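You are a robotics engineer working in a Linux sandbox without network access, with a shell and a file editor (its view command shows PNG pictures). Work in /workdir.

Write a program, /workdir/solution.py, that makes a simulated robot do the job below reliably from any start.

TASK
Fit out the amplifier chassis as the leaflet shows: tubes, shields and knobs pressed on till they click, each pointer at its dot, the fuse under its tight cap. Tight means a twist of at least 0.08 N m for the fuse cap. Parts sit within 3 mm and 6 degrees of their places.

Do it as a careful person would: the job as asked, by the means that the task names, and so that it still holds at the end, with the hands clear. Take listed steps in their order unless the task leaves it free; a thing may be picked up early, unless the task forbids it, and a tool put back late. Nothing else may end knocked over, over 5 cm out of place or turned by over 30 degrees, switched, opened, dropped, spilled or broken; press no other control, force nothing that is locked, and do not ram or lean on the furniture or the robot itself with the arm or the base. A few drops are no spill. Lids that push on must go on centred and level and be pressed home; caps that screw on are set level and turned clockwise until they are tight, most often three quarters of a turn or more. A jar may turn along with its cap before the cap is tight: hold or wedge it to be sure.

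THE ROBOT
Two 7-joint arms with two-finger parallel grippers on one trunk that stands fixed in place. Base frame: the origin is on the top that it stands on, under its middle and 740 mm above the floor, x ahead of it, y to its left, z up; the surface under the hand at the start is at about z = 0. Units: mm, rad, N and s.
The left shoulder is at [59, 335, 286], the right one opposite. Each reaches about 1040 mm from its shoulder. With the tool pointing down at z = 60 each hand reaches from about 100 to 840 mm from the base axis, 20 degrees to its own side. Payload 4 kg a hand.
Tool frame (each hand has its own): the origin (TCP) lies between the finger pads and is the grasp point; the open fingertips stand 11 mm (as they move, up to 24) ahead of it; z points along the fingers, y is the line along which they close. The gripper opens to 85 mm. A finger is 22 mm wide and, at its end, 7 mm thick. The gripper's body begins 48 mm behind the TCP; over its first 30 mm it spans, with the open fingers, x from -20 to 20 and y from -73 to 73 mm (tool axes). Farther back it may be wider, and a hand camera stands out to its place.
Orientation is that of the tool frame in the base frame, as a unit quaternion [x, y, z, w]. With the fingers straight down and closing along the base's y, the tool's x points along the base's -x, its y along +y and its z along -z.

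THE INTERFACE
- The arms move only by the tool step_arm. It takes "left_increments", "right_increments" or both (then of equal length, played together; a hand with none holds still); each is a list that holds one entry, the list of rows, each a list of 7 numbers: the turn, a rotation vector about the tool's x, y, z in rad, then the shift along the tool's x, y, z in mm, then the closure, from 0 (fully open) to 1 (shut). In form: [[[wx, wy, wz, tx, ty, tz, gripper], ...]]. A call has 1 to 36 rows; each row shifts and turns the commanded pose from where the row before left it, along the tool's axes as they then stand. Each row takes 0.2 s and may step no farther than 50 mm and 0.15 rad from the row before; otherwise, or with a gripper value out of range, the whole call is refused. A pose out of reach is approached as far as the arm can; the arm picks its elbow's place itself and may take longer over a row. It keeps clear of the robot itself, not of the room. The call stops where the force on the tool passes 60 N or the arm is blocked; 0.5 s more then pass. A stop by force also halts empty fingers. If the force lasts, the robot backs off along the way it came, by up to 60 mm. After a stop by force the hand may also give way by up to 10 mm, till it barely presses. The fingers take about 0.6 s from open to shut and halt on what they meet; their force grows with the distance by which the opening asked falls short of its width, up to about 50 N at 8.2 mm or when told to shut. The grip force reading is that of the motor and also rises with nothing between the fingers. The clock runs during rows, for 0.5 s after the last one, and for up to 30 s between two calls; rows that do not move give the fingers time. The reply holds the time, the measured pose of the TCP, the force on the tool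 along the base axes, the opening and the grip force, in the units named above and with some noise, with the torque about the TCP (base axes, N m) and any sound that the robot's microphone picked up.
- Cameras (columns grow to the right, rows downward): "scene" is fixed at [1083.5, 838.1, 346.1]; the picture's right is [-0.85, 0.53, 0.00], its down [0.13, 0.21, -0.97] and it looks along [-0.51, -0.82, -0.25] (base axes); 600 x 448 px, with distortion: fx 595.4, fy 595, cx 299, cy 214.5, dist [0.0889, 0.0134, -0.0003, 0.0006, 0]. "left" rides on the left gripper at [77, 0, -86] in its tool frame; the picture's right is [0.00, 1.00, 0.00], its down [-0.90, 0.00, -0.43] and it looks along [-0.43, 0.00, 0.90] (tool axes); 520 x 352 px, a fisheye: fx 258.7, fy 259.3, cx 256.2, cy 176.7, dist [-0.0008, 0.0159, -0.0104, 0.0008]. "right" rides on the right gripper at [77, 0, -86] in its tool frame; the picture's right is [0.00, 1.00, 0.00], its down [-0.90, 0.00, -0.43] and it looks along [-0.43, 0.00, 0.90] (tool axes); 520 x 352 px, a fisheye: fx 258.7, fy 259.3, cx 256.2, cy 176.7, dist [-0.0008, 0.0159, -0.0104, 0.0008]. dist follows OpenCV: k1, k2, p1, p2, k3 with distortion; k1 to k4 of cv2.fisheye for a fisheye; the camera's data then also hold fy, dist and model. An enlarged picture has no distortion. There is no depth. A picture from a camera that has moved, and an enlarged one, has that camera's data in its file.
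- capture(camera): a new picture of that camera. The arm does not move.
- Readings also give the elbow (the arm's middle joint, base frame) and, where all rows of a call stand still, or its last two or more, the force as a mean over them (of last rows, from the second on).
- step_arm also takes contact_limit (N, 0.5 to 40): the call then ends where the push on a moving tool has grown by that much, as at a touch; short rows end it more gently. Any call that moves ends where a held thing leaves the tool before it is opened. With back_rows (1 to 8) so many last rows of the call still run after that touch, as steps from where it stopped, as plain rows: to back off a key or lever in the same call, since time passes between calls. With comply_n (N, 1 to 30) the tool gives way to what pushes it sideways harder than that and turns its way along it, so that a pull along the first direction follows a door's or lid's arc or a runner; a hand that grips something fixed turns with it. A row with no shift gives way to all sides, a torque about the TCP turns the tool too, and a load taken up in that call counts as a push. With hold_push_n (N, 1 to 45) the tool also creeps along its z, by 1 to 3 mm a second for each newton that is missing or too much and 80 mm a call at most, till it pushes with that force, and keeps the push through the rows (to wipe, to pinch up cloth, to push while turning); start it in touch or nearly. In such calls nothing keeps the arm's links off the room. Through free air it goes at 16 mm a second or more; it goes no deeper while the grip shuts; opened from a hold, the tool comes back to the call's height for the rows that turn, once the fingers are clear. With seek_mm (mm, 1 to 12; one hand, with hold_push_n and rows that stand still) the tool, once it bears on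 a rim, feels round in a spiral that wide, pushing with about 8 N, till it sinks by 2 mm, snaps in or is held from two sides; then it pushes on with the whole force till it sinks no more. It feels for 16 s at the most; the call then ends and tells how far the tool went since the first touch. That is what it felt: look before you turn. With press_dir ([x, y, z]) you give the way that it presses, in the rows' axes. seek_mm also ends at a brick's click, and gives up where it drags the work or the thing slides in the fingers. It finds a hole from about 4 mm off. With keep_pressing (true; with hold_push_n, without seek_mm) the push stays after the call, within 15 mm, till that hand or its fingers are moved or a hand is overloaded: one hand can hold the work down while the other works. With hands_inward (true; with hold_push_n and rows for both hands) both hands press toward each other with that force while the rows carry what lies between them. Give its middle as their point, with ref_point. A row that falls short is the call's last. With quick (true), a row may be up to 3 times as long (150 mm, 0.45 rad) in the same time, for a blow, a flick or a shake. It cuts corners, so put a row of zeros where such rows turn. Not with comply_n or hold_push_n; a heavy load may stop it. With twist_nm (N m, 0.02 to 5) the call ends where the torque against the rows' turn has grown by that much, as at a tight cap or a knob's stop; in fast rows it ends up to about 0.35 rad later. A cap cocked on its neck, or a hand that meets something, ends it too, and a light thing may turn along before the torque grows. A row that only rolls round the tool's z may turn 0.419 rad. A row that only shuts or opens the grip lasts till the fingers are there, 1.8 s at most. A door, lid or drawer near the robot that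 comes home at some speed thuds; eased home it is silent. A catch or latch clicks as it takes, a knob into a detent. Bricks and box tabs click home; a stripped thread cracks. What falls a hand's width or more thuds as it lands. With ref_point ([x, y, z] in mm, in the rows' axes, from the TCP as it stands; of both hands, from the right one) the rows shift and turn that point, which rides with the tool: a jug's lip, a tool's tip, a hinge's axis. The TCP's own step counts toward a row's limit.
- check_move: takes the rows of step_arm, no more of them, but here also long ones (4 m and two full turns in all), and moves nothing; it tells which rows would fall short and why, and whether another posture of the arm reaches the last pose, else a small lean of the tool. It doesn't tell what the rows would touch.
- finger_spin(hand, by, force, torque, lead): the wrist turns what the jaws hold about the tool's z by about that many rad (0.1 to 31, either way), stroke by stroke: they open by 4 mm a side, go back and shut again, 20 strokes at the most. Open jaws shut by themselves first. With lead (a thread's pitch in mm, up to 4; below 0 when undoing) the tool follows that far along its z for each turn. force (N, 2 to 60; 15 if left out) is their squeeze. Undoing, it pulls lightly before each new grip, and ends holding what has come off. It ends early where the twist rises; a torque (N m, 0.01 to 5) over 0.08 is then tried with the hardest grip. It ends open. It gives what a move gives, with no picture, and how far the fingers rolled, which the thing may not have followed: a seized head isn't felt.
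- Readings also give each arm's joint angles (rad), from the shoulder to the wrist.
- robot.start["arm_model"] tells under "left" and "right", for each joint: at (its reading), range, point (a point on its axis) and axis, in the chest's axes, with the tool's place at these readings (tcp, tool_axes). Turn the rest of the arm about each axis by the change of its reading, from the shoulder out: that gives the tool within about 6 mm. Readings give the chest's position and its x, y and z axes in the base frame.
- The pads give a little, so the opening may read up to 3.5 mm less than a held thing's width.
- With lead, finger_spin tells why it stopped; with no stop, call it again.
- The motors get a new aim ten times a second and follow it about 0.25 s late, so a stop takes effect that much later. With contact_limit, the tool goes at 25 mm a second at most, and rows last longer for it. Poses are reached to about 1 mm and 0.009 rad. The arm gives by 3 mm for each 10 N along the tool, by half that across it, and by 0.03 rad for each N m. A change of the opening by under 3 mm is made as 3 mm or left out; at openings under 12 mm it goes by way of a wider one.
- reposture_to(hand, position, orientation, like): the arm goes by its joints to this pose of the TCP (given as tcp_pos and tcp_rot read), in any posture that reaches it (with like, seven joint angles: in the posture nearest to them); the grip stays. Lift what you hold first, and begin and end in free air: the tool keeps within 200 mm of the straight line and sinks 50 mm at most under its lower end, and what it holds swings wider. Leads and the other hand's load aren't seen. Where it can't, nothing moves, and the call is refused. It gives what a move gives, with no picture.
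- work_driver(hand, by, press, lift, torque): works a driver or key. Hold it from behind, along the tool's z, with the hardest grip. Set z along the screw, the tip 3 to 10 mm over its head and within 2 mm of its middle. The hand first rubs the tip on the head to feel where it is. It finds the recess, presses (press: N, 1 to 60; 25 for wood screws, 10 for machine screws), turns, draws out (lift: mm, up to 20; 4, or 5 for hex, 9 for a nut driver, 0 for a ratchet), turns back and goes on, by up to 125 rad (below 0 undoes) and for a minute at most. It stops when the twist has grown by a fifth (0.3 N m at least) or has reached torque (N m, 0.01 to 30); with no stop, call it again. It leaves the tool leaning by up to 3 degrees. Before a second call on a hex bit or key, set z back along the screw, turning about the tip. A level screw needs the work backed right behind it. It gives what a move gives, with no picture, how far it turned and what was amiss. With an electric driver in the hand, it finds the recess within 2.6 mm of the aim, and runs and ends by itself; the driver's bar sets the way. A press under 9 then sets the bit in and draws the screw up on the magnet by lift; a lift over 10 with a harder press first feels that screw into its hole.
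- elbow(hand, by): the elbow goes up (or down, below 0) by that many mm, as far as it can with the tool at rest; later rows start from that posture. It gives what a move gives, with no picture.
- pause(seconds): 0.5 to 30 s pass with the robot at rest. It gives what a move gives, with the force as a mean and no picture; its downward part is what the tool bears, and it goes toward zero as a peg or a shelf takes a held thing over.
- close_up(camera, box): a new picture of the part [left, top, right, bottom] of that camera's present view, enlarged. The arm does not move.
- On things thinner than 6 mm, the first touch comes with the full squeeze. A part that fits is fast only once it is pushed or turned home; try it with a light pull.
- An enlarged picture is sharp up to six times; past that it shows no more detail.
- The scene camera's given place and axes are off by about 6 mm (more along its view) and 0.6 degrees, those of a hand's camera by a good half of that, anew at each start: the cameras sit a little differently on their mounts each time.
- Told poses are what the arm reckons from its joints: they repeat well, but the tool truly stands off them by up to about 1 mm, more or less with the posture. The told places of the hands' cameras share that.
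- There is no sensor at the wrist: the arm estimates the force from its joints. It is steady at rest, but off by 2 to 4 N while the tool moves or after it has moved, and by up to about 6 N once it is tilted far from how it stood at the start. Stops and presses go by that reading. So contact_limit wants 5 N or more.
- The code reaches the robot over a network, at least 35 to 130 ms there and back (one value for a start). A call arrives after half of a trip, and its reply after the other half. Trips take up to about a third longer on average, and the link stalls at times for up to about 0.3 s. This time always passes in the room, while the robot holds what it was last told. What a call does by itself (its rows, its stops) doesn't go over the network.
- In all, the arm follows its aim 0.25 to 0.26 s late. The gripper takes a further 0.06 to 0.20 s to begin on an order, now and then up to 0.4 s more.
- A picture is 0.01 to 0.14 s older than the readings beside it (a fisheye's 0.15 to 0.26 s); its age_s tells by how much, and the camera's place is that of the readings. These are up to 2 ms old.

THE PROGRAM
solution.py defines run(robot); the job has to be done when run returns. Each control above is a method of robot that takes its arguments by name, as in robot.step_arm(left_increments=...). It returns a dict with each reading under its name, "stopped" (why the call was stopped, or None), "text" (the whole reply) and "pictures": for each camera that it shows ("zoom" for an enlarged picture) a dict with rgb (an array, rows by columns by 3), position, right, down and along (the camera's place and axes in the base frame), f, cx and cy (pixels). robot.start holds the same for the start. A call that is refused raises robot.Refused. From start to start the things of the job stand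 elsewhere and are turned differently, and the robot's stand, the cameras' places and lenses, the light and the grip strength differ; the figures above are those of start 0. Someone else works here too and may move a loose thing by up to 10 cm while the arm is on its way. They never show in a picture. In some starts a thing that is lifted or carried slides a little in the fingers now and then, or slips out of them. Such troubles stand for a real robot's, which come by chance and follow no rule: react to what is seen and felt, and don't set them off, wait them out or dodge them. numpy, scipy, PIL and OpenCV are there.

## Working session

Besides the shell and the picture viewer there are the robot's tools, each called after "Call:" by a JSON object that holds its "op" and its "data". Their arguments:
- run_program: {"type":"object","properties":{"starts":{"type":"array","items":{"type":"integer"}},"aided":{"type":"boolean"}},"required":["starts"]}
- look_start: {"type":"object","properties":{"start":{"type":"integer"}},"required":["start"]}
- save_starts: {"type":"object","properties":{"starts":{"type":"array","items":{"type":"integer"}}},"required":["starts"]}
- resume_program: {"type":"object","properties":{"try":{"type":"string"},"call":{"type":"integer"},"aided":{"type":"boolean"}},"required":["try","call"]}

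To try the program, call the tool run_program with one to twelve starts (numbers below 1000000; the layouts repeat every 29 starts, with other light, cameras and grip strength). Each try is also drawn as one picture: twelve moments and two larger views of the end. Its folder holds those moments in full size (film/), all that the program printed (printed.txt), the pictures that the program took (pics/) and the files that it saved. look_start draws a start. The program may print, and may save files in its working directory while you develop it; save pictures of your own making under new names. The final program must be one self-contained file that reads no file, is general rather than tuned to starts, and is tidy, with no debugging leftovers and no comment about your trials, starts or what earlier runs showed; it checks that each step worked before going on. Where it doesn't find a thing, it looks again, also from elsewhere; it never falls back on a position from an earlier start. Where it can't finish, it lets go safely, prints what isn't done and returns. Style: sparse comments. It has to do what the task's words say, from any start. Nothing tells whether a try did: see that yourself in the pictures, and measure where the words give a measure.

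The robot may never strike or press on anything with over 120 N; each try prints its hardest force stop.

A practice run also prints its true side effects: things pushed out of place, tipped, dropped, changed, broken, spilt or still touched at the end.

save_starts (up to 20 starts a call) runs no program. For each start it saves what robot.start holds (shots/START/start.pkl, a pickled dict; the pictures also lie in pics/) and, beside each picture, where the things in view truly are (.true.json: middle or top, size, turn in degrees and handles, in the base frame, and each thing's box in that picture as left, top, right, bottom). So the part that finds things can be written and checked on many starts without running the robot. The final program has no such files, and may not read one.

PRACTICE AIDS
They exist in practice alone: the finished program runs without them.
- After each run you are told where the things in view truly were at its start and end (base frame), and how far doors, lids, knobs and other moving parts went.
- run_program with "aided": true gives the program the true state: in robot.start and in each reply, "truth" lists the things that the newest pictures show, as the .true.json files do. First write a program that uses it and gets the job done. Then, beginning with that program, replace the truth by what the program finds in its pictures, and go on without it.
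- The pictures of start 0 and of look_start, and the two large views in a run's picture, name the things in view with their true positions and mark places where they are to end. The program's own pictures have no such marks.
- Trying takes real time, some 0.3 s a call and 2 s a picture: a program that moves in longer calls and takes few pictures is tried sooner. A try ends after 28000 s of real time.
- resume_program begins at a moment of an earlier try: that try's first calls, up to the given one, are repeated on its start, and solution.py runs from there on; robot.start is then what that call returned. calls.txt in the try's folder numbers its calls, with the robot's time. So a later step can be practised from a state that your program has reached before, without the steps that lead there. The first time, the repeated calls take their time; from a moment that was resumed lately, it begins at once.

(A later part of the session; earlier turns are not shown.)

```bash
cd /workdir && cat src/30_view.py src/40_chassis.py
```

```text
# ---------------------------------------------------------------- pictures

def told_pose(picture):
    R = np.c_[picture['right'], picture['down'], picture['along']]
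    return Pose(vec(*picture['position']), Rotation.from_matrix(R).as_matrix())


def nudge(error):
    """A small displacement: three shifts, then three turns in degrees."""
    return Pose(error[:3], Rotation.from_rotvec(np.radians(error[3:])).as_matrix())


def project(lens, eye, points):
    local = (points - eye.p) @ eye.R
    flat, depth = local[..., :2], local[..., 2:]
    if lens.get('model') == 'fisheye':
        angle = np.arctan2(norm(flat)[..., None], depth)
        flat = unit(flat) * angle * np.polyval([*lens['dist'][::-1], 1], np.minimum(angle, 1.3) ** 2)
    else:
        flat = flat / np.maximum(depth, 1)
    return flat * [lens['f'], lens.get('fy', lens['f'])] + [lens['cx'], lens['cy']]


def sample(image, pixels):
    pixels = np.clip(pixels, -1e4, 1e4).astype(np.float32)
    return cv2.remap(image, pixels[..., 0], pixels[..., 1], cv2.INTER_LINEAR, borderMode=cv2.BORDER_REPLICATE)


class View:
    def __init__(self, picture, arm):
        self.lens, self.arm, self.told = picture, arm, told_pose(picture)
        self.image = cv2.GaussianBlur(picture['rgb'].astype(np.float32), (0, 0), 0.6)
        self.free = np.ones(self.image.shape[:2], np.uint8)
        self.free[[0, 1, -2, -1]] = self.free[:, [0, 1, -2, -1]] = 0
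        self.mask_fingers(float(arm.reading('finger_gap')))

    @property
    def eye(self):
        return self.told @ nudge(self.arm.mount_error)

    @property
    def tool(self):
        return self.told @ self.arm.mount.inverse()

    @cached_property
    def colours(self):
        """The picture's opponent colours less the bench's."""
        colours = opponents(self.image)
        seen = cv2.blur(colours, (5, 5))[self.free > 0][::5]
        bench = self.arm.bench_colour
        for width in (0.05, 0.04, 0.03):
            near = (np.abs(seen - bench) < [1.5, width, 3 * width]).all(1)
            if near.mean() > 0.04:
                bench = np.median(seen[near], 0)
        return colours - bench.astype(np.float32)

    @cached_property
    def likeness(self):
        """For each named colour, how like it each pixel is, from 0 to 1."""
        light, red, blue = cv2.split(cv2.GaussianBlur(self.colours, (0, 0), 1.1))
        tint = red + 0.25 * blue
        glare = tint + 0.1 * blue + 0.25 * np.maximum(light - 0.15, 0)
        grey = band(tint, 0.02, 0.065, 0.16, 0.21) * band(blue, -0.27, -0.18, 0.2, 0.3)
        return dict(bench=band(glare, -0.06, -0.025, 0.025, 0.06) * band(blue, -0.2, -0.12, 0.16, 0.24),
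                    paper=band(glare, 0.025, 0.06, 0.2, 0.28) * band(blue, -0.28, -0.18, 0.18, 0.28),
                    wood=band(red, 0.1, 0.16, 0.34, 0.42) * band(blue, -0.7, -0.55, -0.28, -0.18),
                    metal=grey, black=grey * np.clip(0.5 - 1.3 * light, 0.3, 1),
                    cream=band(red, 0.04, 0.08, 0.17, 0.22) * band(blue, -0.3, -0.24, -0.11, -0.06) * np.clip(1 + 2 * light, 0, 1),
                    brown=band(red, 0.25, 0.38, 0.62, 0.8) * np.clip(0.3 - 3 * light, 0, 1),
                    red=band(red, 0.3, 0.5, 2, 3) * band(blue, -0.65, -0.52, 0, 0.1),
                    blue=band(red, -2, -1, -0.3, -0.15) * band(blue, 0.3, 0.5, 2, 3))

    def project(self, points):
        return project(self.lens, self.eye, points)

    def pick(self, image, points):
        return sample(image, self.project(points).reshape(len(points), -1, 2)).reshape(points.shape[:-1] + image.shape[2:])

    def mask_fingers(self, gap):
        h, tip, slack = gap / 2, fingertip(gap), 1 if self.arm.mount_error.any() else 6
        blocks = [(11, h, h + 8, tip, tip - 38), (8, h, h + 14, tip - 5, tip - 38), (20, h - 2, h + 36, tip - 36, -75),
                  (20, 0, h, -47, -75)]
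        for (x, near, far, front, back), side in itertools.product(blocks, (-1, 1)):
            corners = grid(np.linspace(-x - slack, x + slack, 3), side * np.linspace(near - slack, far + slack, 3),
                           np.linspace(back, front + slack, 3))
            outline = cv2.convexHull(self.project(self.tool.apply(corners)).round().astype(np.int32))
            cv2.fillConvexPoly(self.free, outline, 0)

    def shows(self, points, solids=()):
        """Which points are in the picture with nothing in front of them."""
        pixels = self.project(points).round().astype(int)
        rows, columns = self.free.shape
        seen = self.free[pixels[..., 1].clip(0, rows - 1), pixels[..., 0].clip(0, columns - 1)] > 0
        origin = self.eye.p
        ways = unit(points - origin)
        for solid in solids:
            toward_it = solid.frame.p - origin
            if toward_it @ toward_it - (ways @ toward_it).max(initial=0) ** 2 > solid.half @ solid.half:
                continue
            eye, ray = -toward_it @ solid.frame.R, (points - origin) @ solid.frame.R + 1e-9
            a, b = (-solid.half - eye) / ray, (solid.half - eye) / ray
            enter, leave = np.minimum(a, b).max(-1), np.maximum(a, b).min(-1)
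            seen &= (enter > leave) | (enter > 0.999) | (leave < 0)
        return seen

    def find_edges(self, points, outward, tangents, tints, reach):
        """Looks across model edges for the strongest step; a tint is the colour step outward, or zero for any.

        Returns the strengths, the pixels found and the picture's directions across the edges.
        """
        pixels = self.project(points)
        along = unit(self.project(points + 0.1 * tangents) - pixels)
        across = along[:, ::-1] * [1, -1]
        across *= np.sign(((self.project(points + 0.1 * outward) - pixels) * across).sum(1) + 1e-12)[:, None]
        span = np.maximum(reach * self.lens['f'] / norm(points - self.eye.p), 2)
        count = 2 * int(min(span.max(), 30)) + 5
        offsets = span[:, None] * np.linspace(-1, 1, count)
        line = pixels[:, None] + offsets[..., None] * across[:, None]
        profile = sum(sample(self.image, line + shift * along[:, None]) for shift in (-1, 0, 1)) / 3
        pitch = offsets[:, 1] - offsets[:, 0]
        step = np.gradient(profile, axis=1) / (pitch[:, None, None] * (profile.mean((1, 2), keepdims=True) + 25))
        strength = np.where(tints.any(1)[:, None], np.einsum('nkc,nc->nk', step, unit(tints)), norm(step))
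        best, rows = strength[:, 1:-1].argmax(1) + 1, np.arange(len(points))
        before, peak, after = (strength[rows, best + k] for k in (-1, 0, 1))
        fine = np.clip(0.5 * (after - before) / np.maximum(2 * peak - before - after, 1e-6), -1, 1)
        found = pixels + (offsets[rows, best] + fine * pitch)[:, None] * across
        return np.where(peak >= np.maximum(before, after), peak, 0), found, across


class Sheet:
    """A level raster over the bench: rows run along x, columns along y."""

    def __init__(self, xs, ys, pitch):
        self.pitch, self.origin = pitch, vec(xs[0], ys[0])
        self.xy = np.stack(np.meshgrid(np.arange(*xs, pitch), np.arange(*ys, pitch), indexing='ij'), -1)

    def points(self, z):
        return np.dstack([self.xy, np.full(self.xy.shape[:2], z)])

    def cell(self, points):
        index = ((points[..., :2] - self.origin) / self.pitch).round().astype(int)
        return tuple(np.moveaxis(index.clip(0, np.subtract(self.xy.shape[:2], 1)), -1, 0))


def band(values, a, b, c, d):
    """Rises from 0 at a to 1 at b, and falls from c to d."""
    return np.clip(np.minimum((values - a) / (b - a), (d - values) / (d - c)), 0, 1)


def opponents(rgb):
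    """Log brightness, red against green, blue against yellow."""
    r, g, b = np.moveaxis(np.log(np.asarray(rgb, np.float32) + 12), -1, 0)
    return np.stack([(r + g + b) / 3, r - g, b - (r + g) / 2], -1)


def match_edges(view, frame, edges, reach, solids):
    """Those of a thing's level edge points that were found, their pixels and the directions across them."""
    local, outward, tints = edges
    points, outward = frame.apply(local), outward @ frame.R.T
    strength, pixels, across = view.find_edges(points, outward, np.cross(UP, outward), tints, reach)
    seen = view.shows(points + UP, solids)
    good = seen & (strength > 0.035)
    return local[good], pixels[good], across[good], seen.sum()


def fit_edges(view, frame, edges, solids=(), reaches=(4, 2.5, 1.2, 0.8)):
    """The thing's frame as this view shows it, and the share of its visible edges that agree."""
    for reach in reaches:
        local, pixels, across, seen = match_edges(view, frame, edges, reach, solids)
        if len(local) < 30:
            return frame, 0.
        scale = norm(frame.apply(local) - view.eye.p) / view.lens['f']

        def moved(v):
            return frame @ placed(v[0], v[1], v[3], v[2])

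        def misses(v):
            miss = ((view.project(moved(v).apply(local)) - pixels) * across).sum(1) * scale
            return np.r_[miss, 0.15 * moved(v).p[2], 0.02 * v]

        fit = least_squares(misses, np.zeros(4), loss='cauchy', f_scale=reach / 4)
        frame = moved(fit.x)
    return frame, (np.abs(fit.fun[:-5]) < 0.5).sum() / seen


def edge_model(circles, lines):
    """Points, outward directions and colour steps of level circles and straight edges."""
    edges = []
    for places, radius, z, tint in circles:
        ways = toward(np.arange(0, 360, 15 if radius > 5 else 22.5))
        edges += [(vec(*place, z) + radius * way, way, tint) for place in places for way in ways]
    for middle, way, half, tint in lines:
        edges += [(middle + s * np.cross(UP, way), way, tint) for s in np.linspace(-half, half, int(half / 4))]
    return [np.array(column, float) for column in zip(*edges)]


def best_match(image, draw, radius, sheet, yaws, method=cv2.TM_CCOEFF_NORMED):
    """Score and pose of the best match of a pattern; draw(x, y) gives its channels and where it counts."""
    steps = np.arange(-int(radius / sheet.pitch), int(radius / sheet.pitch) + 1) * sheet.pitch
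    x, y = np.meshgrid(steps, steps, indexing='ij')
    border = len(steps) // 2
    image = cv2.copyMakeBorder(image.astype(np.float32), *[border] * 4, cv2.BORDER_REPLICATE)
    best = (-1, None)
    for yaw in yaws:
        c, s, _ = toward(yaw)
        pattern, mask = draw(c * x + s * y, c * y - s * x)
        score = cv2.matchTemplate(image, pattern.astype(np.float32), method, mask=mask.astype(np.uint8))
        score[~(np.abs(score) <= 1)] = -1
        cell = np.unravel_index(score.argmax(), score.shape)
        if score[cell] > best[0]:
            best = (score[cell], placed(*sheet.xy[cell], yaw))
    return best


# ---------------------------------------------------------------- the chassis
# Its frame: origin on the bench under the middle of the row of small sockets, x toward the knobs.

DECK = 54.
OCTALS = [(-58, -60), (-58, 0), (-58, 60)]
NOVALS = [(0, -30), (0, 30), (0, 90)]
SHAFTS = [(56, -90), (56, -30), (56, 30), (56, 90)]
DOTS = [(32.5, y) for _, y in SHAFTS]
HOLDER = (10, -125)
BRIGHTER, DARKER, REDDER = (1, 1, 1), (-1, -1, -1), (1, -0.5, -0.5)

CHASSIS_EDGES = edge_model(
    [(DOTS, 3.5, DECK, DARKER), (SHAFTS[:1], 17.5, DECK, np.negative(REDDER)), (SHAFTS[1:3], 17.5, DECK, (0, 1, 1)),
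     (SHAFTS[3:], 17.5, DECK, DARKER), (OCTALS, 10, 65.6, BRIGHTER), (NOVALS, 6.65, 63.4, (1, 0.4, 0.1))],
    [(vec(57 + 30.93 * side, 0, DECK), (side, 0, 0), 168, BRIGHTER) for side in (-1, 1)]
    + [(vec(57, 173.8 * side, DECK), (0, side, 0), 26, BRIGHTER) for side in (-1, 1)])


def chassis_solids(frame):
    solids = [Box(frame, (-96, 95), (-180, 180), (0, DECK))]
    for side in (-1, 1):
        solids += [Box(frame, (-70, -42), (95 * side, 168 * side), (0, 115)),
                   Box(frame, (-86, -24), (104 * side, 155 * side), (0, 111))]
    for places, radius, top in ((OCTALS, 18, 66), (NOVALS, 11.5, 63.5), (SHAFTS, 3.2, 70.5), ([HOLDER], 11, 75)):
        solids += [Rod(frame @ placed(*place), radius, (DECK - 1, top)) for place in places]
    return solids


def draw_chassis(x, y):
    rgb = np.full(x.shape + (3,), (120, 120, 90))
    rgb[(np.abs(x) < 95) & (np.abs(y) < 180)] = (165, 140, 105)
    rgb[(np.abs(x - 57) < 31) & (np.abs(y) < 174)] = (85, 90, 80)
    rgb[(np.abs(x + 56) < 28) & (np.abs(np.abs(y) - 132) < 34)] = (60, 48, 38)
    dark = (50, 38, 28)
    for places, radius, colour in ((OCTALS, 18, (220, 195, 150)), (OCTALS, 10, dark), (NOVALS, 11.5, (150, 85, 42)),
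                                   (NOVALS, 6.5, dark), (SHAFTS[:1], 17.5, (190, 60, 40)), (SHAFTS[1:3], 17.5, (75, 60, 48)),
                                   (SHAFTS[3:], 17.5, (220, 180, 115)), ([HOLDER], 11, dark)):
        for a, b in places:
            rgb[np.hypot(x - a, y - b) < radius] = colour
    return cv2.GaussianBlur(opponents(rgb) * [1, 2, 2], (0, 0), 0.8), (np.abs(x) < 102) & (np.abs(y) < 186)


def spot_chassis(view):
    sheet = Sheet((400, 900), (view.eye.p[1] - 520, view.eye.p[1] + 520), 5)
    score, rough = best_match(opponents(view.pick(view.image, sheet.points(DECK + 4))) * [1, 2, 2], draw_chassis, 215, sheet,
                              range(0, 360, 8))
    sheet = Sheet(rough.p[0] + vec(-230, 230), rough.p[1] + vec(-230, 230), 2.5)
    return best_match(opponents(view.pick(view.image, sheet.points(DECK + 4))) * [1, 2, 2], draw_chassis, 215, sheet,
                      rough.yaw + np.arange(-6, 6.1, 1.5))


def calibrate(arm, views, frame, solids):
    """Finds how the hand's camera sits on its mount from views of the chassis; returns the chassis frame."""
    matches = []
    for view in views:
        seen, share = fit_edges(view, frame, CHASSIS_EDGES, solids, (9, 6, 4, 2.5, 1.2))
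        if share > 0.45:
            matches.append((view, *match_edges(view, seen, CHASSIS_EDGES, 1, solids)[:3]))
    if len(matches) < 3:
        raise Trouble('too few clear views of the chassis')

    def misses(v):
        chassis, shifts = frame @ placed(*v[6:9]), v[9:].reshape(-1, 3)
        terms = [0.3 * v[:3] / 4, 0.3 * v[3:6] / 0.4, 0.3 * shifts.ravel() / 0.4]
        for (view, local, pixels, across), shift in zip(matches, shifts):
            eye = view.told @ nudge(v[:6]) + shift
            miss = ((project(view.lens, eye, chassis.apply(local)) - pixels) * across).sum(1)
            terms.append(0.3 * np.arcsinh(miss / 0.3) / 3)
        return np.concatenate(terms)

    fit = least_squares(misses, np.r_[arm.mount_error, np.zeros(3 + 3 * len(matches))])
    arm.mount_error = fit.x[:6]
    return frame @ placed(*fit.x[6:9])
```

```bash
cd /workdir && cat src/45_parts.py src/50_bench.py
```

```text
# ---------------------------------------------------------------- the loose parts
# A part's frame: origin under its foot, z along its axis, x along the pointer.


@dataclass(frozen=True, eq=False)
class Kind:
    name: str
    hull: tuple
    skin: tuple
    waist: tuple

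    @property
    def length(self):
        return self.hull[-1][1]

    @property
    def radius(self):
        return max(r for _, _, r in self.hull)

    @cache
    def probes(self, pitch):
        """Points over the opaque skin, the same just clear of the hull, normals scaled by area, and colours."""
        probes = []
        for (z0, r0, _), (z1, r1, colour) in zip(self.skin, self.skin[1:]):
            rings = int(np.hypot(z1 - z0, r1 - r0) / pitch + 1) if colour else 0
            for a in (np.arange(rings) + 0.5) / max(rings, 1):
                r, z = r0 + a * (r1 - r0), z0 + a * (z1 - z0)
                count = max(int(2 * np.pi * r / pitch + 1), 6)
                hull = max(radius for low, high, radius in self.hull if low <= z <= high)
                for way in toward((np.arange(count) + a * rings / 2) * 360 / count):
                    normal = ((z1 - z0) * way - (r1 - r0) * UP) * 2 * np.pi * r / (rings * count)
                    beside = z * UP + (r if z0 == z1 else hull) * way + 3.5 * unit(normal)
                    probes.append((z * UP + r * way, beside, normal, colour))
        return [np.array(column) for column in zip(*probes)]


def octal(name, length, base):
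    return Kind(name, ((0, 10, 10), (10, 32, 16.5), (32, length - 9, 15), (length - 9, length, 11)),
                ((0, 0, None), (0, 9, 'metal'), (10, 9, 'metal'), (10, 16.5, base), (32, 16.5, base), (32, 9, base), (41, 9, None),
                 (length - 17, 9, 'black'), (length - 10, 13, None), (length - 1, 8, 'metal'), (length - 1, 0, 'metal')),
                (35, length - 9, 30))


def knob(colour):
    return Kind(f'{colour} knob', ((0, 4, 14), (4, 19, 12)),
                ((0, 14, None), (3, 14, colour), (4, 12, colour), (19, 11, colour), (19, 0, colour)),
                (6, 19, 23))


RECTIFIER, POWER = octal('rectifier tube', 76, 'brown'), octal('power tube', 88, 'black')
PREAMP = Kind('preamp tube', ((0, 7, 6.5), (7, 48, 11), (48, 55, 8)),
              ((0, 0, None), (0, 6, 'metal'), (7, 6, 'metal'), (16, 6.5, None), (40, 6.5, 'black'), (45, 9.5, None), (54, 6, 'metal'),
               (54, 0, 'metal')), (8, 48, 22))
SHIELD = Kind('tube shield', ((0, 63, 15),),
              ((0, 12, None), (0, 15, 'blue'), (9, 15, 'blue'), (9, 13.5, 'blue'), (60, 13.5, 'blue'), (63, 11, 'blue'), (63, 6, 'blue')),
              (0, 62, 30))
FUSE = Kind('fuse', ((0, 32, 3.2),), ((0, 3, None), (32, 3, 'metal'), (32, 0, 'metal')), (0, 32, 6))
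CAP = Kind('fuse cap', ((0, 24, 13),), ((0, 13, None), (24, 13, 'black'), (24, 0, 'black')), (0, 24, 26))
KNOBS = RED, BLACK, CREAM = knob('red'), knob('black'), knob('cream')


def agreement(views, kind, poses, pitch, solids=None):
    """How much more its colours show inside the part's outline than outside, at each pose; and its area.

    With solids, the poses lie close together and what is hidden at the first is left out.
    """
    points, beside, normals, colours = kind.probes(pitch)
    sums, whole = np.zeros((2, 2, len(poses.p))), 0
    for view in views:
        eyes = poses.inverse().apply(view.eye.p[None])
        facing = (unit(eyes - points) * unit(normals)).sum(-1)
        whole = np.maximum(whole, np.maximum(facing, 0) @ norm(normals))
        for total, spots, weights in zip(sums, (points, beside), (facing, 1 - 3 * np.abs(facing))):
            used = weights.max(0) > 0
            if solids is not None:
                used &= view.shows(poses[0].apply(spots), solids)
            if used.any():
                weights = np.maximum(weights[:, used], 0) * norm(normals[used])
                pixels = view.project(poses.apply(spots[used]))
                like = np.zeros(weights.shape)
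                for colour in set(colours[used]):
                    like[:, colours[used] == colour] = sample(view.likeness[colour], pixels[:, colours[used] == colour])
                weights *= sample(view.free, pixels)
                total += [(weights * like).sum(1), weights.sum(1)]
    inside, outside = sums[:, 0] / (sums[:, 1] + 10)
    return (inside - outside) * np.minimum(sums[0, 1] / (0.7 * whole), 1), whole


def resting(kind, spots, lying, floor=0.):
    """Poses of a part that lies or stands with its middle over the spots (x, y, yaw)."""
    R = turn('z', spots[:, 2]) @ turn('y', 90. * lying)
    middles = np.c_[spots[:, :2], np.full(len(spots), floor + (kind.radius if lying else kind.length / 2))]
    return Pose(middles - kind.length / 2 * R[..., 2], R)


@dataclass(eq=False)
class Part:
    kind: Kind
    pose: Pose
    score: float = 0.
    area: float = 0.

    @property
    def lying(self):
        return bool(abs(self.pose.z[2]) < 0.5)

    @property
    def middle(self):
        return self.pose.at(0, 0, self.kind.length / 2)

    @property
    def solids(self):
        return [Rod(self.pose, r, (z0, z1)) for z0, z1, r in self.kind.hull]

    def overlaps(self, other):
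        axis = self.pose.apply(np.linspace(5, self.kind.length - 5, 9)[:, None] * UP)
        return min(solid.distance(axis).min() for solid in other.solids) < 0.4 * self.kind.radius


def fit_part(views, kind, spot, lying, solids, steps=(4, 2), floor=0.):
    """The part's best pose near the spot (x, y, yaw)."""
    for step in steps:
        moves = step * grid((0, -1, 1), (0, -1, 1), (0, -1.5, 1.5) if lying else [0])
        for _ in range(4):
            poses = resting(kind, spot + moves, lying, floor)
            scores, areas = agreement(views, kind, poses, 1 + 1.2 * step, solids)
            best = scores.argmax()
            spot = spot + moves[best]
            if best == 0 or scores[best] < 0.12:
                break
        if scores[best] < 0.15:
            break
    return Part(kind, poses[best], scores[best], areas[best])


def spot_parts(views, kind, lying, seeds, floor=0.):
    """Spots (x, y, yaw) among the seeds at which a view seems to show such a part."""
    yaws = np.arange(0, 360 if lying else 1, 15)
    spots = np.c_[np.repeat(seeds, len(yaws), 0), np.tile(yaws, len(seeds))]
    scores = np.concatenate([agreement(views, kind, resting(kind, some, lying, floor), 10)[0]
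                             for some in np.array_split(spots, len(spots) // 1000 + 1)])
    found = []
    while scores.max() > 0.17 and len(found) < 9:
        found.append(spots[scores.argmax()])
        scores[(norm(spots[:, :2] - found[-1][:2]) < 20) & (np.abs(wrap(spots[:, 2] - found[-1][2], 180)) < 40)] = 0
    return found
# ---------------------------------------------------------------- the bench and what stands on it

RACK_TOP = 20.
RACK_LARGE = [(-45, y) for y in (-58, 0, 58)]
RACK_SMALL = [(20, y) for y in (-58, 0, 58)]
RACK_FUSE = [(62, 29)]
CLUTTER_HEIGHT = 85.
RACK_EDGES = edge_model(
    [(RACK_LARGE, 10.5, RACK_TOP, BRIGHTER), (RACK_SMALL, 7.2, RACK_TOP, BRIGHTER)],
    [(vec(80 * side, 0, RACK_TOP), (side, 0, 0), 80, (-1, -0.6, -0.2)) for side in (-1, 1)]
    + [(vec(0, 85 * side, RACK_TOP), (0, side, 0), 75, (-1, -0.6, -0.2)) for side in (-1, 1)])


def bench_colour(view, chassis):
    """The commonest colour round the chassis, in opponent colours."""
    points = chassis.apply(grid(np.arange(-130, 131, 6), np.arange(-450, 451, 6), [0]))
    colours = opponents(view.pick(view.image, points[view.shows(points, chassis_solids(chassis)[:5])]))
    alike = (np.abs(colours[::7, None] - colours) < [0.6, 0.025, 0.06]).all(-1)
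    return np.median(colours[alike[alike.sum(1).argmax()]], 0)


def leaflet_solids(frame):
    """A leaflet's stand: the foot plate, the board that leans back along x, and its two struts."""
    board = frame @ Pose(vec(-94, 0, 0), turn('y', 30.))
    solids = [Box(frame, (-97, 97), (-210, 210), (0, 3)), Box(board, (-3, 3), (-210, 210), (0, 307))]
    strut = frame @ Pose(vec(92, 0, 0), turn('y', -15.))
    return solids + [Box(strut, (-70, 0), (y - 3, y + 3), (0, 225)) for y in (-140, 140)]


def leaflet_outline(margin):
    """Points along the rims of board and plate, that far outside them."""
    slope = vec(0.5, 0, 0.866)
    points = [vec(-94, y, 0) + (307 + margin) * slope for y in np.linspace(-200, 200, 16)]
    points += [vec(x + np.sign(x) * margin, y, 0) for x in (-97, 97) for y in np.linspace(-200, 200, 12)]
    for y in (-210 - margin, 210 + margin):
        points += [vec(-94, y, 0) + s * slope for s in np.linspace(20, 297, 10)]
        points += [vec(x, y, 0) for x in np.linspace(-80, 87, 6)]
    return np.array(points)


def fit_leaflet(views, frame):
    """Shifts a leaflet till there is paper just inside its outline and none outside; returns the contrast too."""
    for step, margin in ((20, 16), (12, 12), (8, 8), (4, 6), (2, 4), (1, 4), (0, 9)):
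        frames = [frame @ placed(*move * [step, step, step / 4]) for move in grid(*[(0, -1, 1)] * 3)]
        inner, outer = (np.array([f.apply(outline) for f in frames]) for outline in map(leaflet_outline, (-margin, margin)))
        score, count = 0, 30
        for view in views:
            seen = view.shows(inner[0]) & view.shows(outer[0])
            inside, outside = (view.pick(view.likeness['paper'], points) for points in (inner, outer))
            score, count = score + ((2 * inside - 1 - outside) * seen).sum(1), count + seen.sum()
        frame = frames[score.argmax()]
    return score.max() / count, frame


def draw_footprint(x, y):
    beyond = np.maximum(np.abs(x) - 97, np.abs(y) - 210)
    return np.where(beyond < 0, 1, -1) / (beyond < 24).sum(), beyond < 24


def draw_rack(x, y):
    beyond = np.maximum(np.abs(x) - 80, np.abs(y) - 85)
    return np.where(beyond < 0, 1, -2) / (beyond < 16).sum(), beyond < 16


def spot_rack(view, solids):
    """The rack's frame as this view shows it, and the share of its edges that agree."""
    sheet = Sheet((300, 960), view.eye.p[1] + vec(-330, 330), 3)
    points = sheet.points(RACK_TOP)
    wood = 0.9 * view.pick(view.likeness['wood'], points) * view.shows(points, solids)
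    rough = best_match(wood, draw_rack, 140, sheet, range(0, 90, 4), cv2.TM_CCORR)[1]
    return max((fit_edges(view, rough @ placed(0, 0, yaw), RACK_EDGES, solids, (7, 4, 2.5, 1.2, 0.8))
                for yaw in range(0, 360, 90)), key=lambda fit: fit[1])


class Clutter(Box):
    """Whatever else stands on the bench, as columns over its footprint."""

    def __init__(self, sheet, mask):
        super().__init__(placed(0, 0), (-2000, 2000), (-2000, 2000), (0, CLUTTER_HEIGHT))
        self.sheet = sheet
        self.away = ndimage.distance_transform_edt(~mask) * sheet.pitch if mask.any() else np.full(mask.shape, 99.)

    def outside(self, local):
        return np.array([self.away[self.sheet.cell(local.T)] - 0.5, local[2] - self.half[2]])


class Bench:
    """A map of the bench from all wide views so far."""

    def __init__(self, chassis):
        self.sheet = Sheet((200, 1000), chassis.p[1] + vec(-760, 640), 4)
        self.views, self.leaflets, self.rack, self.clutter = [], [], None, None
        self.bare = self.top = None

    def covered(self, solids, margin):
        points = self.sheet.points(2)
        return np.any([solid.distance(points) < margin for solid in solids], 0)

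    def survey(self, chassis):
        points = self.sheet.points(0)
        seen = np.array([view.shows(points) & (unit(view.eye.p - points)[..., 2] > 0.55) for view in self.views])
        bare, paper = ([view.pick(view.likeness[name], points) for view in self.views] * seen for name in ('bench', 'paper'))
        self.bare = ndimage.binary_opening(bare.max(0) > 0.5, iterations=1)
        hull = cv2.convexHull(np.argwhere(ndimage.binary_opening(self.bare, iterations=5))[:, ::-1].astype(np.int32))
        self.top = cv2.fillConvexPoly(np.zeros(self.bare.shape, np.uint8), hull, 1) > 0
        self.seen = seen.any(0)
        evidence = np.where(self.bare, -1, paper.sum(0) / np.maximum(seen.sum(0), 1))
        evidence[self.covered(chassis_solids(chassis)[:1], 5) | ~self.top] = -0.5
        self.evidence = evidence.copy()
        self.leaflets = []
        for _ in range(3):
            rough = best_match(evidence, draw_footprint, 270, self.sheet, range(0, 180, 6), cv2.TM_CCORR)[1]
            fits=[fit_leaflet(self.views, rough @ placed(x, 0, yaw)) for yaw in (0, 180) for x in (-40, 0, 40)]
            score, frame = max(fits, key=lambda fit: fit[0])
            self.other = getattr(self, 'other', []) + [float(round(max(f[0] for f in fits if abs(wrap(f[1].yaw-frame.yaw))>90), 2))]
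            self.scores = getattr(self, 'scores', []) + [float(round(score, 2))]
            if score > 0.27:
                self.leaflets.append(frame)
            evidence[self.covered(leaflet_solids(frame if score > 0.27 else rough)[:1], 10)] = -1
```

```bash
cd /workdir && cat src/60_plan.py t10.py t11.py t14.py
```

```text
# ---------------------------------------------------------------- planning grasps

LIFT = 50.


@dataclass
class Holds:
    """Ways to hold a part: tool poses in its frame, their costs, and the openings before and after shutting."""
    tool: Pose
    cost: np.ndarray
    opening: float
    width: float

    def __getitem__(self, index):
        return replace(self, tool=self.tool[index], cost=self.cost[index])

    def ranked(self, extra):
        """The holds that are possible at these extra costs, cheapest first."""
        cost = self.cost + extra
        return replace(self, cost=cost)[np.argsort(cost)[:np.isfinite(cost).sum()]]

    def distinct(self):
        """The first of each set of holds that differ only by a turn about the part's axis."""
        keys = np.c_[self.tool.R[:, 2], self.tool.p[:, 2], norm(self.tool.p[:, :2])].round(1) + 0.
        return self[np.sort(np.unique(keys, axis=0, return_index=True)[1])]


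@dataclass
class Plan:
    """Which arm takes a part with which hold, and where to: its seat, or a handier place on the bench."""
    arm: Arm
    part: Part
    hold: Holds
    goal: Pose
    cost: float
    seats: bool


@cache
def side_holds(kind, lying, firm):
    """Holds across the part's axis; firm ones bear the push into a socket."""
    low, high, width = kind.waist
    tip, stations = fingertip(width), np.arange(-12, kind.length + 24, 2 if kind.length < 40 else 4 if firm else 6)
    if lying:
        side, roll, tilt, station, shy = (
            grid((0, 1), [0], range(30, 76, 5), stations, (0, 3, 6)) if firm else
            grid((0, 1), (0, -12, 12, -20, 20, -27, 27), range(45, 136, 15), stations, (0, 2, 4, 6, 8, 10))).T
        corner = tip * np.sin(np.radians(tilt)) + 11 * np.abs(np.cos(np.radians(tilt)))
        tool = Pose(station[:, None] * UP - (corner - kind.radius + 3.5 + shy)[:, None] * toward(roll),
                    lean(roll + 180 * side, tilt * (1 - 2 * side)))
        cost = np.abs(roll) / 6 + np.abs(tilt - (42 if firm else 90)) / 12
    else:
        azimuths = np.arange(22.5, 360, 45) if kind in KNOBS else np.arange(0, 360, 15)
        azimuth, tilt, station = grid(azimuths, range(-50, 51, 10), stations).T
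        tool, cost = Pose(station[:, None] * UP, lean(azimuth, tilt)), np.abs(tilt) / 12
    heights = np.arange(0.5, kind.length)
    x, _, z = np.moveaxis(tool.inverse().apply(heights[:, None] * UP), -1, 0)
    on_pad = (np.abs(x) < 10) & (z < tip - 1) & (z > tip - 36)
    contact = (on_pad & (heights > (low if firm else min(low, 10))) & (heights < high)).sum(1)
    good = (contact >= 7) & ~((np.abs(x) < 21) & (z < -19)).any(1) & ~(firm & on_pad & (heights < low)).any(1)
    middle = (on_pad * heights).sum(1) / np.maximum(on_pad.sum(1), 1)
    bite = tip - np.where(on_pad, z, tip).min(1)
    cost = cost + 60 / np.maximum(contact, 1) + 15 / np.maximum(bite, 1) + np.abs(middle - kind.length / 2) / (20 if firm else 8)
    return Holds(tool, cost, 2 * kind.radius + 8, width)[good]


@cache
def end_holds(kind):
    """Holds of a lying part by its two ends."""
    side, roll, pitch, skew, aside, shy = grid((-1, 1), range(-36, 37, 9), (0, -6, 6), (0, -7, 7), range(-6, 7, 2), (0, 3)).T
    R = lean(roll, 90 + pitch) @ turn('z', 90 * side + skew)
    depth = fingertip(kind.length) - kind.radius + 3.5 + shy
    tool = Pose(kind.length / 2 * UP - depth[:, None] * R[..., 2] + aside[:, None] * R[..., 0], R)
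    cost = 14 + np.abs(roll) / 15 + (np.abs(pitch) + np.abs(skew)) / 4 + np.abs(aside) / 3 + shy / 2
    return Holds(tool, cost, min(kind.length + 12, OPEN), kind.length)


def rise_over(kind):
    """How far over its seat a part is clear of what it goes onto."""
    return 68. if kind is SHIELD else 36.


def strain(arm, tools, holds, solids, rise=LIFT):
    """Cost of coming straight down to each tool pose and gripping there; infinite where that cannot be done."""
    shape, tools = tools.p.shape[:-1], Pose(tools.p.reshape(-1, 3), tools.R.reshape(-1, 3, 3))
    slack = np.minimum(arm.outline(tools)[2], arm.outline(tools + rise * UP)[2])
    outward = (tools.R[..., 0] * toward(arm.azimuth(tools.p))).sum(-1) + tools.R[:, 2, 0]
    room, live = np.full(len(slack), 12.), np.flatnonzero(slack > 2)
    for gap, height in ((holds.opening, 0), (holds.width, 0), *((holds.opening, rise / n) for n in (1, 2, 5))):
        for some in np.array_split(live, len(live) // 500 + 1):
            room[some] = np.minimum(room[some], arm.room(tools[some] + height * UP, gap, solids))
        live = live[room[live] > 0.5]
    cost = np.full(len(slack), np.inf)
    cost[live] = 16 / room[live] + 60 / np.minimum(slack[live] + 8, 80) + 0.4 * (1 - outward[live].clip(None, 1)) ** 2
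    return cost.reshape(shape)


def solvable(arm, tool, rise=LIFT):
    low = arm.solve(tool)
    high = None if low is None else arm.solve(tool + rise * UP)
    return high is not None and np.abs(low - high).max() < 0.7


def pairings(arm, part, holds, goals, extra, solids, seats):
    """Plans for the holds and goals for which the arm has postures, cheapest first."""
    rise = rise_over(part.kind) if seats else LIFT
    costs = holds.cost[:, None] + extra + strain(arm, goals @ holds.tool[:, None], holds, solids, rise)
    can_pick, misses = cache(lambda i: solvable(arm, part.pose @ holds.tool[i])), 0
    for i, j in zip(*np.unravel_index(np.argsort(costs, None)[:np.isfinite(costs).sum()], costs.shape)):
        if can_pick(i):
            if solvable(arm, goals[j] @ holds.tool[i], rise):
                yield Plan(arm, part, holds[i], goals[j], costs[i, j], seats)
            elif (misses := misses + 1) > 40:
                return


def seatings(kind, seat):
    yaws = np.arange(0, 1 if kind in KNOBS else 360, 10.)
    return seat @ Pose(np.zeros((len(yaws), 3)), turn('z', yaws))


def cheapest(plans):
    return min((plan for plan in plans if plan), key=lambda plan: plan.cost, default=None)


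def plan_seating(arm, part, seat, solids):
    holds = side_holds(part.kind, part.lying, True)
    holds = holds.ranked(strain(arm, part.pose @ holds.tool, holds, solids))
    holds = holds if part.kind in KNOBS else holds.distinct()
    return next(pairings(arm, part, holds[:200], seatings(part.kind, seat), 0, solids, True), None)


def prospects(arm, kind, lying, places, seat, solids):
    """What it would cost the arm to seat a part from each of these places."""
    holds = side_holds(kind, lying, True)
    holds = holds if lying or kind in KNOBS else holds.distinct()
    holds = holds.ranked(strain(arm, seatings(kind, seat) @ holds.tool[:, None], holds, solids, rise_over(kind)).min(1))
    holds = holds[np.sort(np.unique(holds.tool.R[:, 2].round(1) + 0., axis=0, return_index=True)[1])[:5]]
    return (holds.cost[:, None] + strain(arm, places @ holds.tool[:, None], holds, solids)).min(0, initial=np.inf)


def plan_shift(arms, part, seat, solids, spots):
    """Lays a part at one of the free spots, so that it can be seated from there."""
    kind, lying = part.kind, part.lying and part.kind not in KNOBS
    places = resting(kind, np.array([(*spot, yaw) for spot in spots for yaw in range(0, 360, 20)]), lying)
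    later = np.min([prospects(arm, kind, lying, places, seat, solids) for arm in arms], 0)
    later += norm(places.p - part.pose.p) / 400
    order = np.argsort(later)[:min(np.isfinite(later).sum(), 120)]
    families = [side_holds(kind, part.lying, False)] + [end_holds(kind)] * bool(part.lying and 40 < kind.length < 78)
    plans = []
    for arm, holds in itertools.product(arms, families):
        holds = holds.ranked(strain(arm, part.pose @ holds.tool, holds, solids))
        holds = holds[np.sort(np.unique(holds.tool.R.round(1) + 0., axis=0, return_index=True)[1])[:12]]
        options = pairings(arm, part, holds, places[order], later[order], solids, False)
        plans.append(next((plan for plan in itertools.islice(options, 8)
                           if any(plan_seating(other, Part(kind, plan.goal), seat, solids) for other in arms)), None))
    return cheapest(plans)
from off import *
import sys,time
res={}
for s in map(int,sys.argv[2:] or range(29)):
    rig,V,C=setup(s);Z=[v for v in V if v.lens.get('model')!='fisheye'][1:]
    B=Bench(C);B.views=[v for v in V if v.lens.get('model')=='fisheye'];B.survey(C)
    t0=time.time()
    solids=chassis_solids(C)[:5]+[x.grown(5) for f in B.leaflets for x in leaflet_solids(f)[1:]+[Box(f,(-60,80),(-150,150),(0,12))]]
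    rack,share=max((spot_rack(v,solids) for v in Z[2:]),key=lambda f:f[1]);rack.p[2]=0
    rb=Box(rack,(-80,80),(-85,85),(0,20));solids.append(rb)
    sheet=Sheet((300,900),C.p[1]+vec(-600,600),4)
    P=sheet.points(11)
    seen=np.array([v.shows(P,solids) for v in Z])
    fused={c:np.where(seen,[v.pick(v.likeness[c],P) for v in Z],1).min(0)*seen.any(0) for c in Z[0].likeness}
    stand=ndimage.binary_dilation(ndimage.binary_closing(ndimage.binary_opening(fused['wood']>.5,iterations=1),iterations=5),iterations=1)
    allowed=ndimage.binary_erosion(B.top,iterations=5)[B.sheet.cell(P)]&(np.min([x.distance(P) for x in solids],0)>4)&~stand
    plate=np.min([leaflet_solids(f)[0].distance(P-9*UP) for f in B.leaflets],0)<4
    cands=[]
    for kind,col in ((RECTIFIER,'metal'),(POWER,'metal'),(PREAMP,'metal'),(SHIELD,'blue'),(CAP,'black'),(RED,'red'),(BLACK,'black'),(CREAM,'cream')):
        m=cv2.GaussianBlur(np.where(plate,2*fused['black']-1,fused['metal']).clip(0)+(kind is RECTIFIER)*fused['brown'] if col=='metal' else fused[col],(0,0),1)
        seeds=sheet.xy[(m>0.3)&allowed]
        if not len(seeds): continue
        for lying in ((False,True) if kind.length>40 else (False,)):
            for sp in spot_parts(Z,kind,lying,seeds):
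                vs=[v for v in Z if v.shows(vec(*sp[:2],15)[None],solids)[0]]
                if vs: cands+=[fit_part(vs,kind,sp+[0,0,f],lying,solids) for f in ((0,180) if lying else (0,))]
    res[s]=dict(rack=rack,leaflets=B.leaflets,cands=[(c.kind.name,c.pose,c.score,c.area) for c in cands])
    print(s,round(share,2),len(cands),B.scores,[round(f.yaw) for f in B.leaflets],round(time.time()-t0,1),flush=True)
pickle.dump(res,open(f'v/cands{sys.argv[1]}.pkl','wb'))
from off import *
import sys
res={**pickle.load(open('v/candsa.pkl','rb')),**pickle.load(open('v/candsb.pkl','rb'))}
K={k.name:k for k in KINDS.values()}
ims=[];off=float(sys.argv[1])
for s,r in sorted(res.items()):
    T=[t for t in true_parts(s) if not (t[1][2]>20 and (np.abs((t[1]-r['rack'].p)@r['rack'].R)[:2]<[80,85]).all())]
    cs=sorted([Part(K[n],p,sc,a) for n,p,sc,a in r['cands'] if sc>0.36],key=lambda c:-(c.score-off)*c.area**.5)
    sel=[]
    for c in cs:
        if not any(c.overlaps(o) or o.overlaps(c) for o in sel): sel.append(c)
    msg=[]
    same=lambda a,b:a is b or {a,b}=={CAP,BLACK}
    for k,c,lying,t in T:
        if not any(same(x.kind,k) and x.lying==lying and norm(x.middle-c)<10 for x in sel): msg.append(f'MISS {k.name[:7]}{"L" if lying else "S"}{c[:2]}')
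    bad=[x for x in sel if not any(same(x.kind,k) and x.lying==lying and norm(x.middle-c)<10 for k,c,lying,t in T)]
    msg+=[f'{x.kind.name[:7]}{"L" if x.lying else "S"}{x.middle[:2].round()}{x.score:.2f}' for x in bad]
    if msg: print(s,*msg,sep=' | ')
    if len(sys.argv)>2 and bad:
        rig,V,C=setup(s);Z=[v for v in V if v.lens.get('model')!='fisheye'][1:]
        for x in [b for b in bad if b.score>.45]:
            v=max(Z,key=lambda v:v.shows(x.middle+grid((-20,0,20),(-20,0,20),[0])).sum()+unit(v.eye.p-x.middle)[2])
            sh=Sheet(x.middle[0]+vec(-70,70),x.middle[1]+vec(-70,70),0.8)
            im=v.pick(v.lens['rgb'],sh.points(x.middle[2]))[::-1,::-1,::-1].copy()
            cv2.putText(im,f"{s} {x.kind.name[:6]} {x.score:.2f}",(2,12),0,0.4,(0,255,255),1);ims.append(im)
if ims: mont(ims,'v/m.png',9)
from off import *
import sys,time
W=pickle.load(open('v/worlds.pkl','rb'));K={k.name:k for k in KINDS.values()}
JOBS=[(RECTIFIER,OCTALS[0],57),(POWER,OCTALS[1],57),(POWER,OCTALS[2],57)]+[(PREAMP,p,58) for p in NOVALS]+[(SHIELD,p,57) for p in NOVALS]+[(FUSE,HOLDER,63),(CAP,HOLDER,69)]+[(k,p,58) for k,p in zip((RED,BLACK,BLACK,CREAM),SHAFTS)]
for s in map(int,sys.argv[1:]):
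    w=W[s];rig=rig_of(s);C=w['C'];sh=w['sheet'];t0=time.time()
    fixed=chassis_solids(C)+[Box(w['rack'],(-80,80),(-85,85),(0,20))]+[x.grown(4*(i>0)) for f in w['leaflets'] for i,x in enumerate(leaflet_solids(f))]+[Clutter(sh,w['clutter']&(sh.xy[...,1]<C.p[1]-400))]
    parts=[Part(K[n],p) for n,p in w['parts']];done=[];out=[]
    edge=ndimage.binary_erosion(ndimage.binary_fill_holes(ndimage.binary_closing(w['free'],iterations=6)),iterations=12)
    for kind,xy,z in JOBS:
        seat=C@placed(*xy,180,z);t=time.time()
        sol=lambda p:fixed+[x for o in parts+done if o is not p for x in o.solids]
        mine=[p for p in parts if p.kind is kind]
        plan=cheapest(plan_seating(a,p,seat,sol(p)) for p in mine for a in rig.arms);txt=''
        if not plan or plan.cost>24:
            P=sh.points(10)[::7,::7][(edge&(sh.xy[...,0]>380))[::7,::7]]
            alt=cheapest(plan_shift(rig.arms,p,seat,sol(p),P[np.min([x.distance(P) for x in sol(p)],0)>kind.length/2+8][:,:2]) for p in mine if p.lying or p.pose.p[2]<3)
            if alt and (not plan or alt.cost<plan.cost+8):
                txt=f"[{alt.arm.side[0]}{'E' if alt.hold.width>50 else 'S'}{alt.cost:.0f}]"
                alt.part.pose=alt.goal
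                plan=cheapest(plan_seating(a,alt.part,seat,sol(alt.part)) for a in rig.arms)
        if not plan:
            out.append(f'NONE-{kind.name[:4]}{[p.middle[:2].round().tolist() for p in mine]}');p=mine[0]
        else:
            p=plan.part;al=np.degrees(np.arcsin(plan.hold.tool.R[2,0]))
            out.append(f"{txt}{plan.arm.side[0]}{kind.name[:2]}{'_' if p.lying else ''}{al:.0f}/{plan.cost:.0f}")
        parts.remove(p);done.append(Part(kind,seat))
    print(s,*out,f'{time.time()-t0:.0f}s',flush=True)
```

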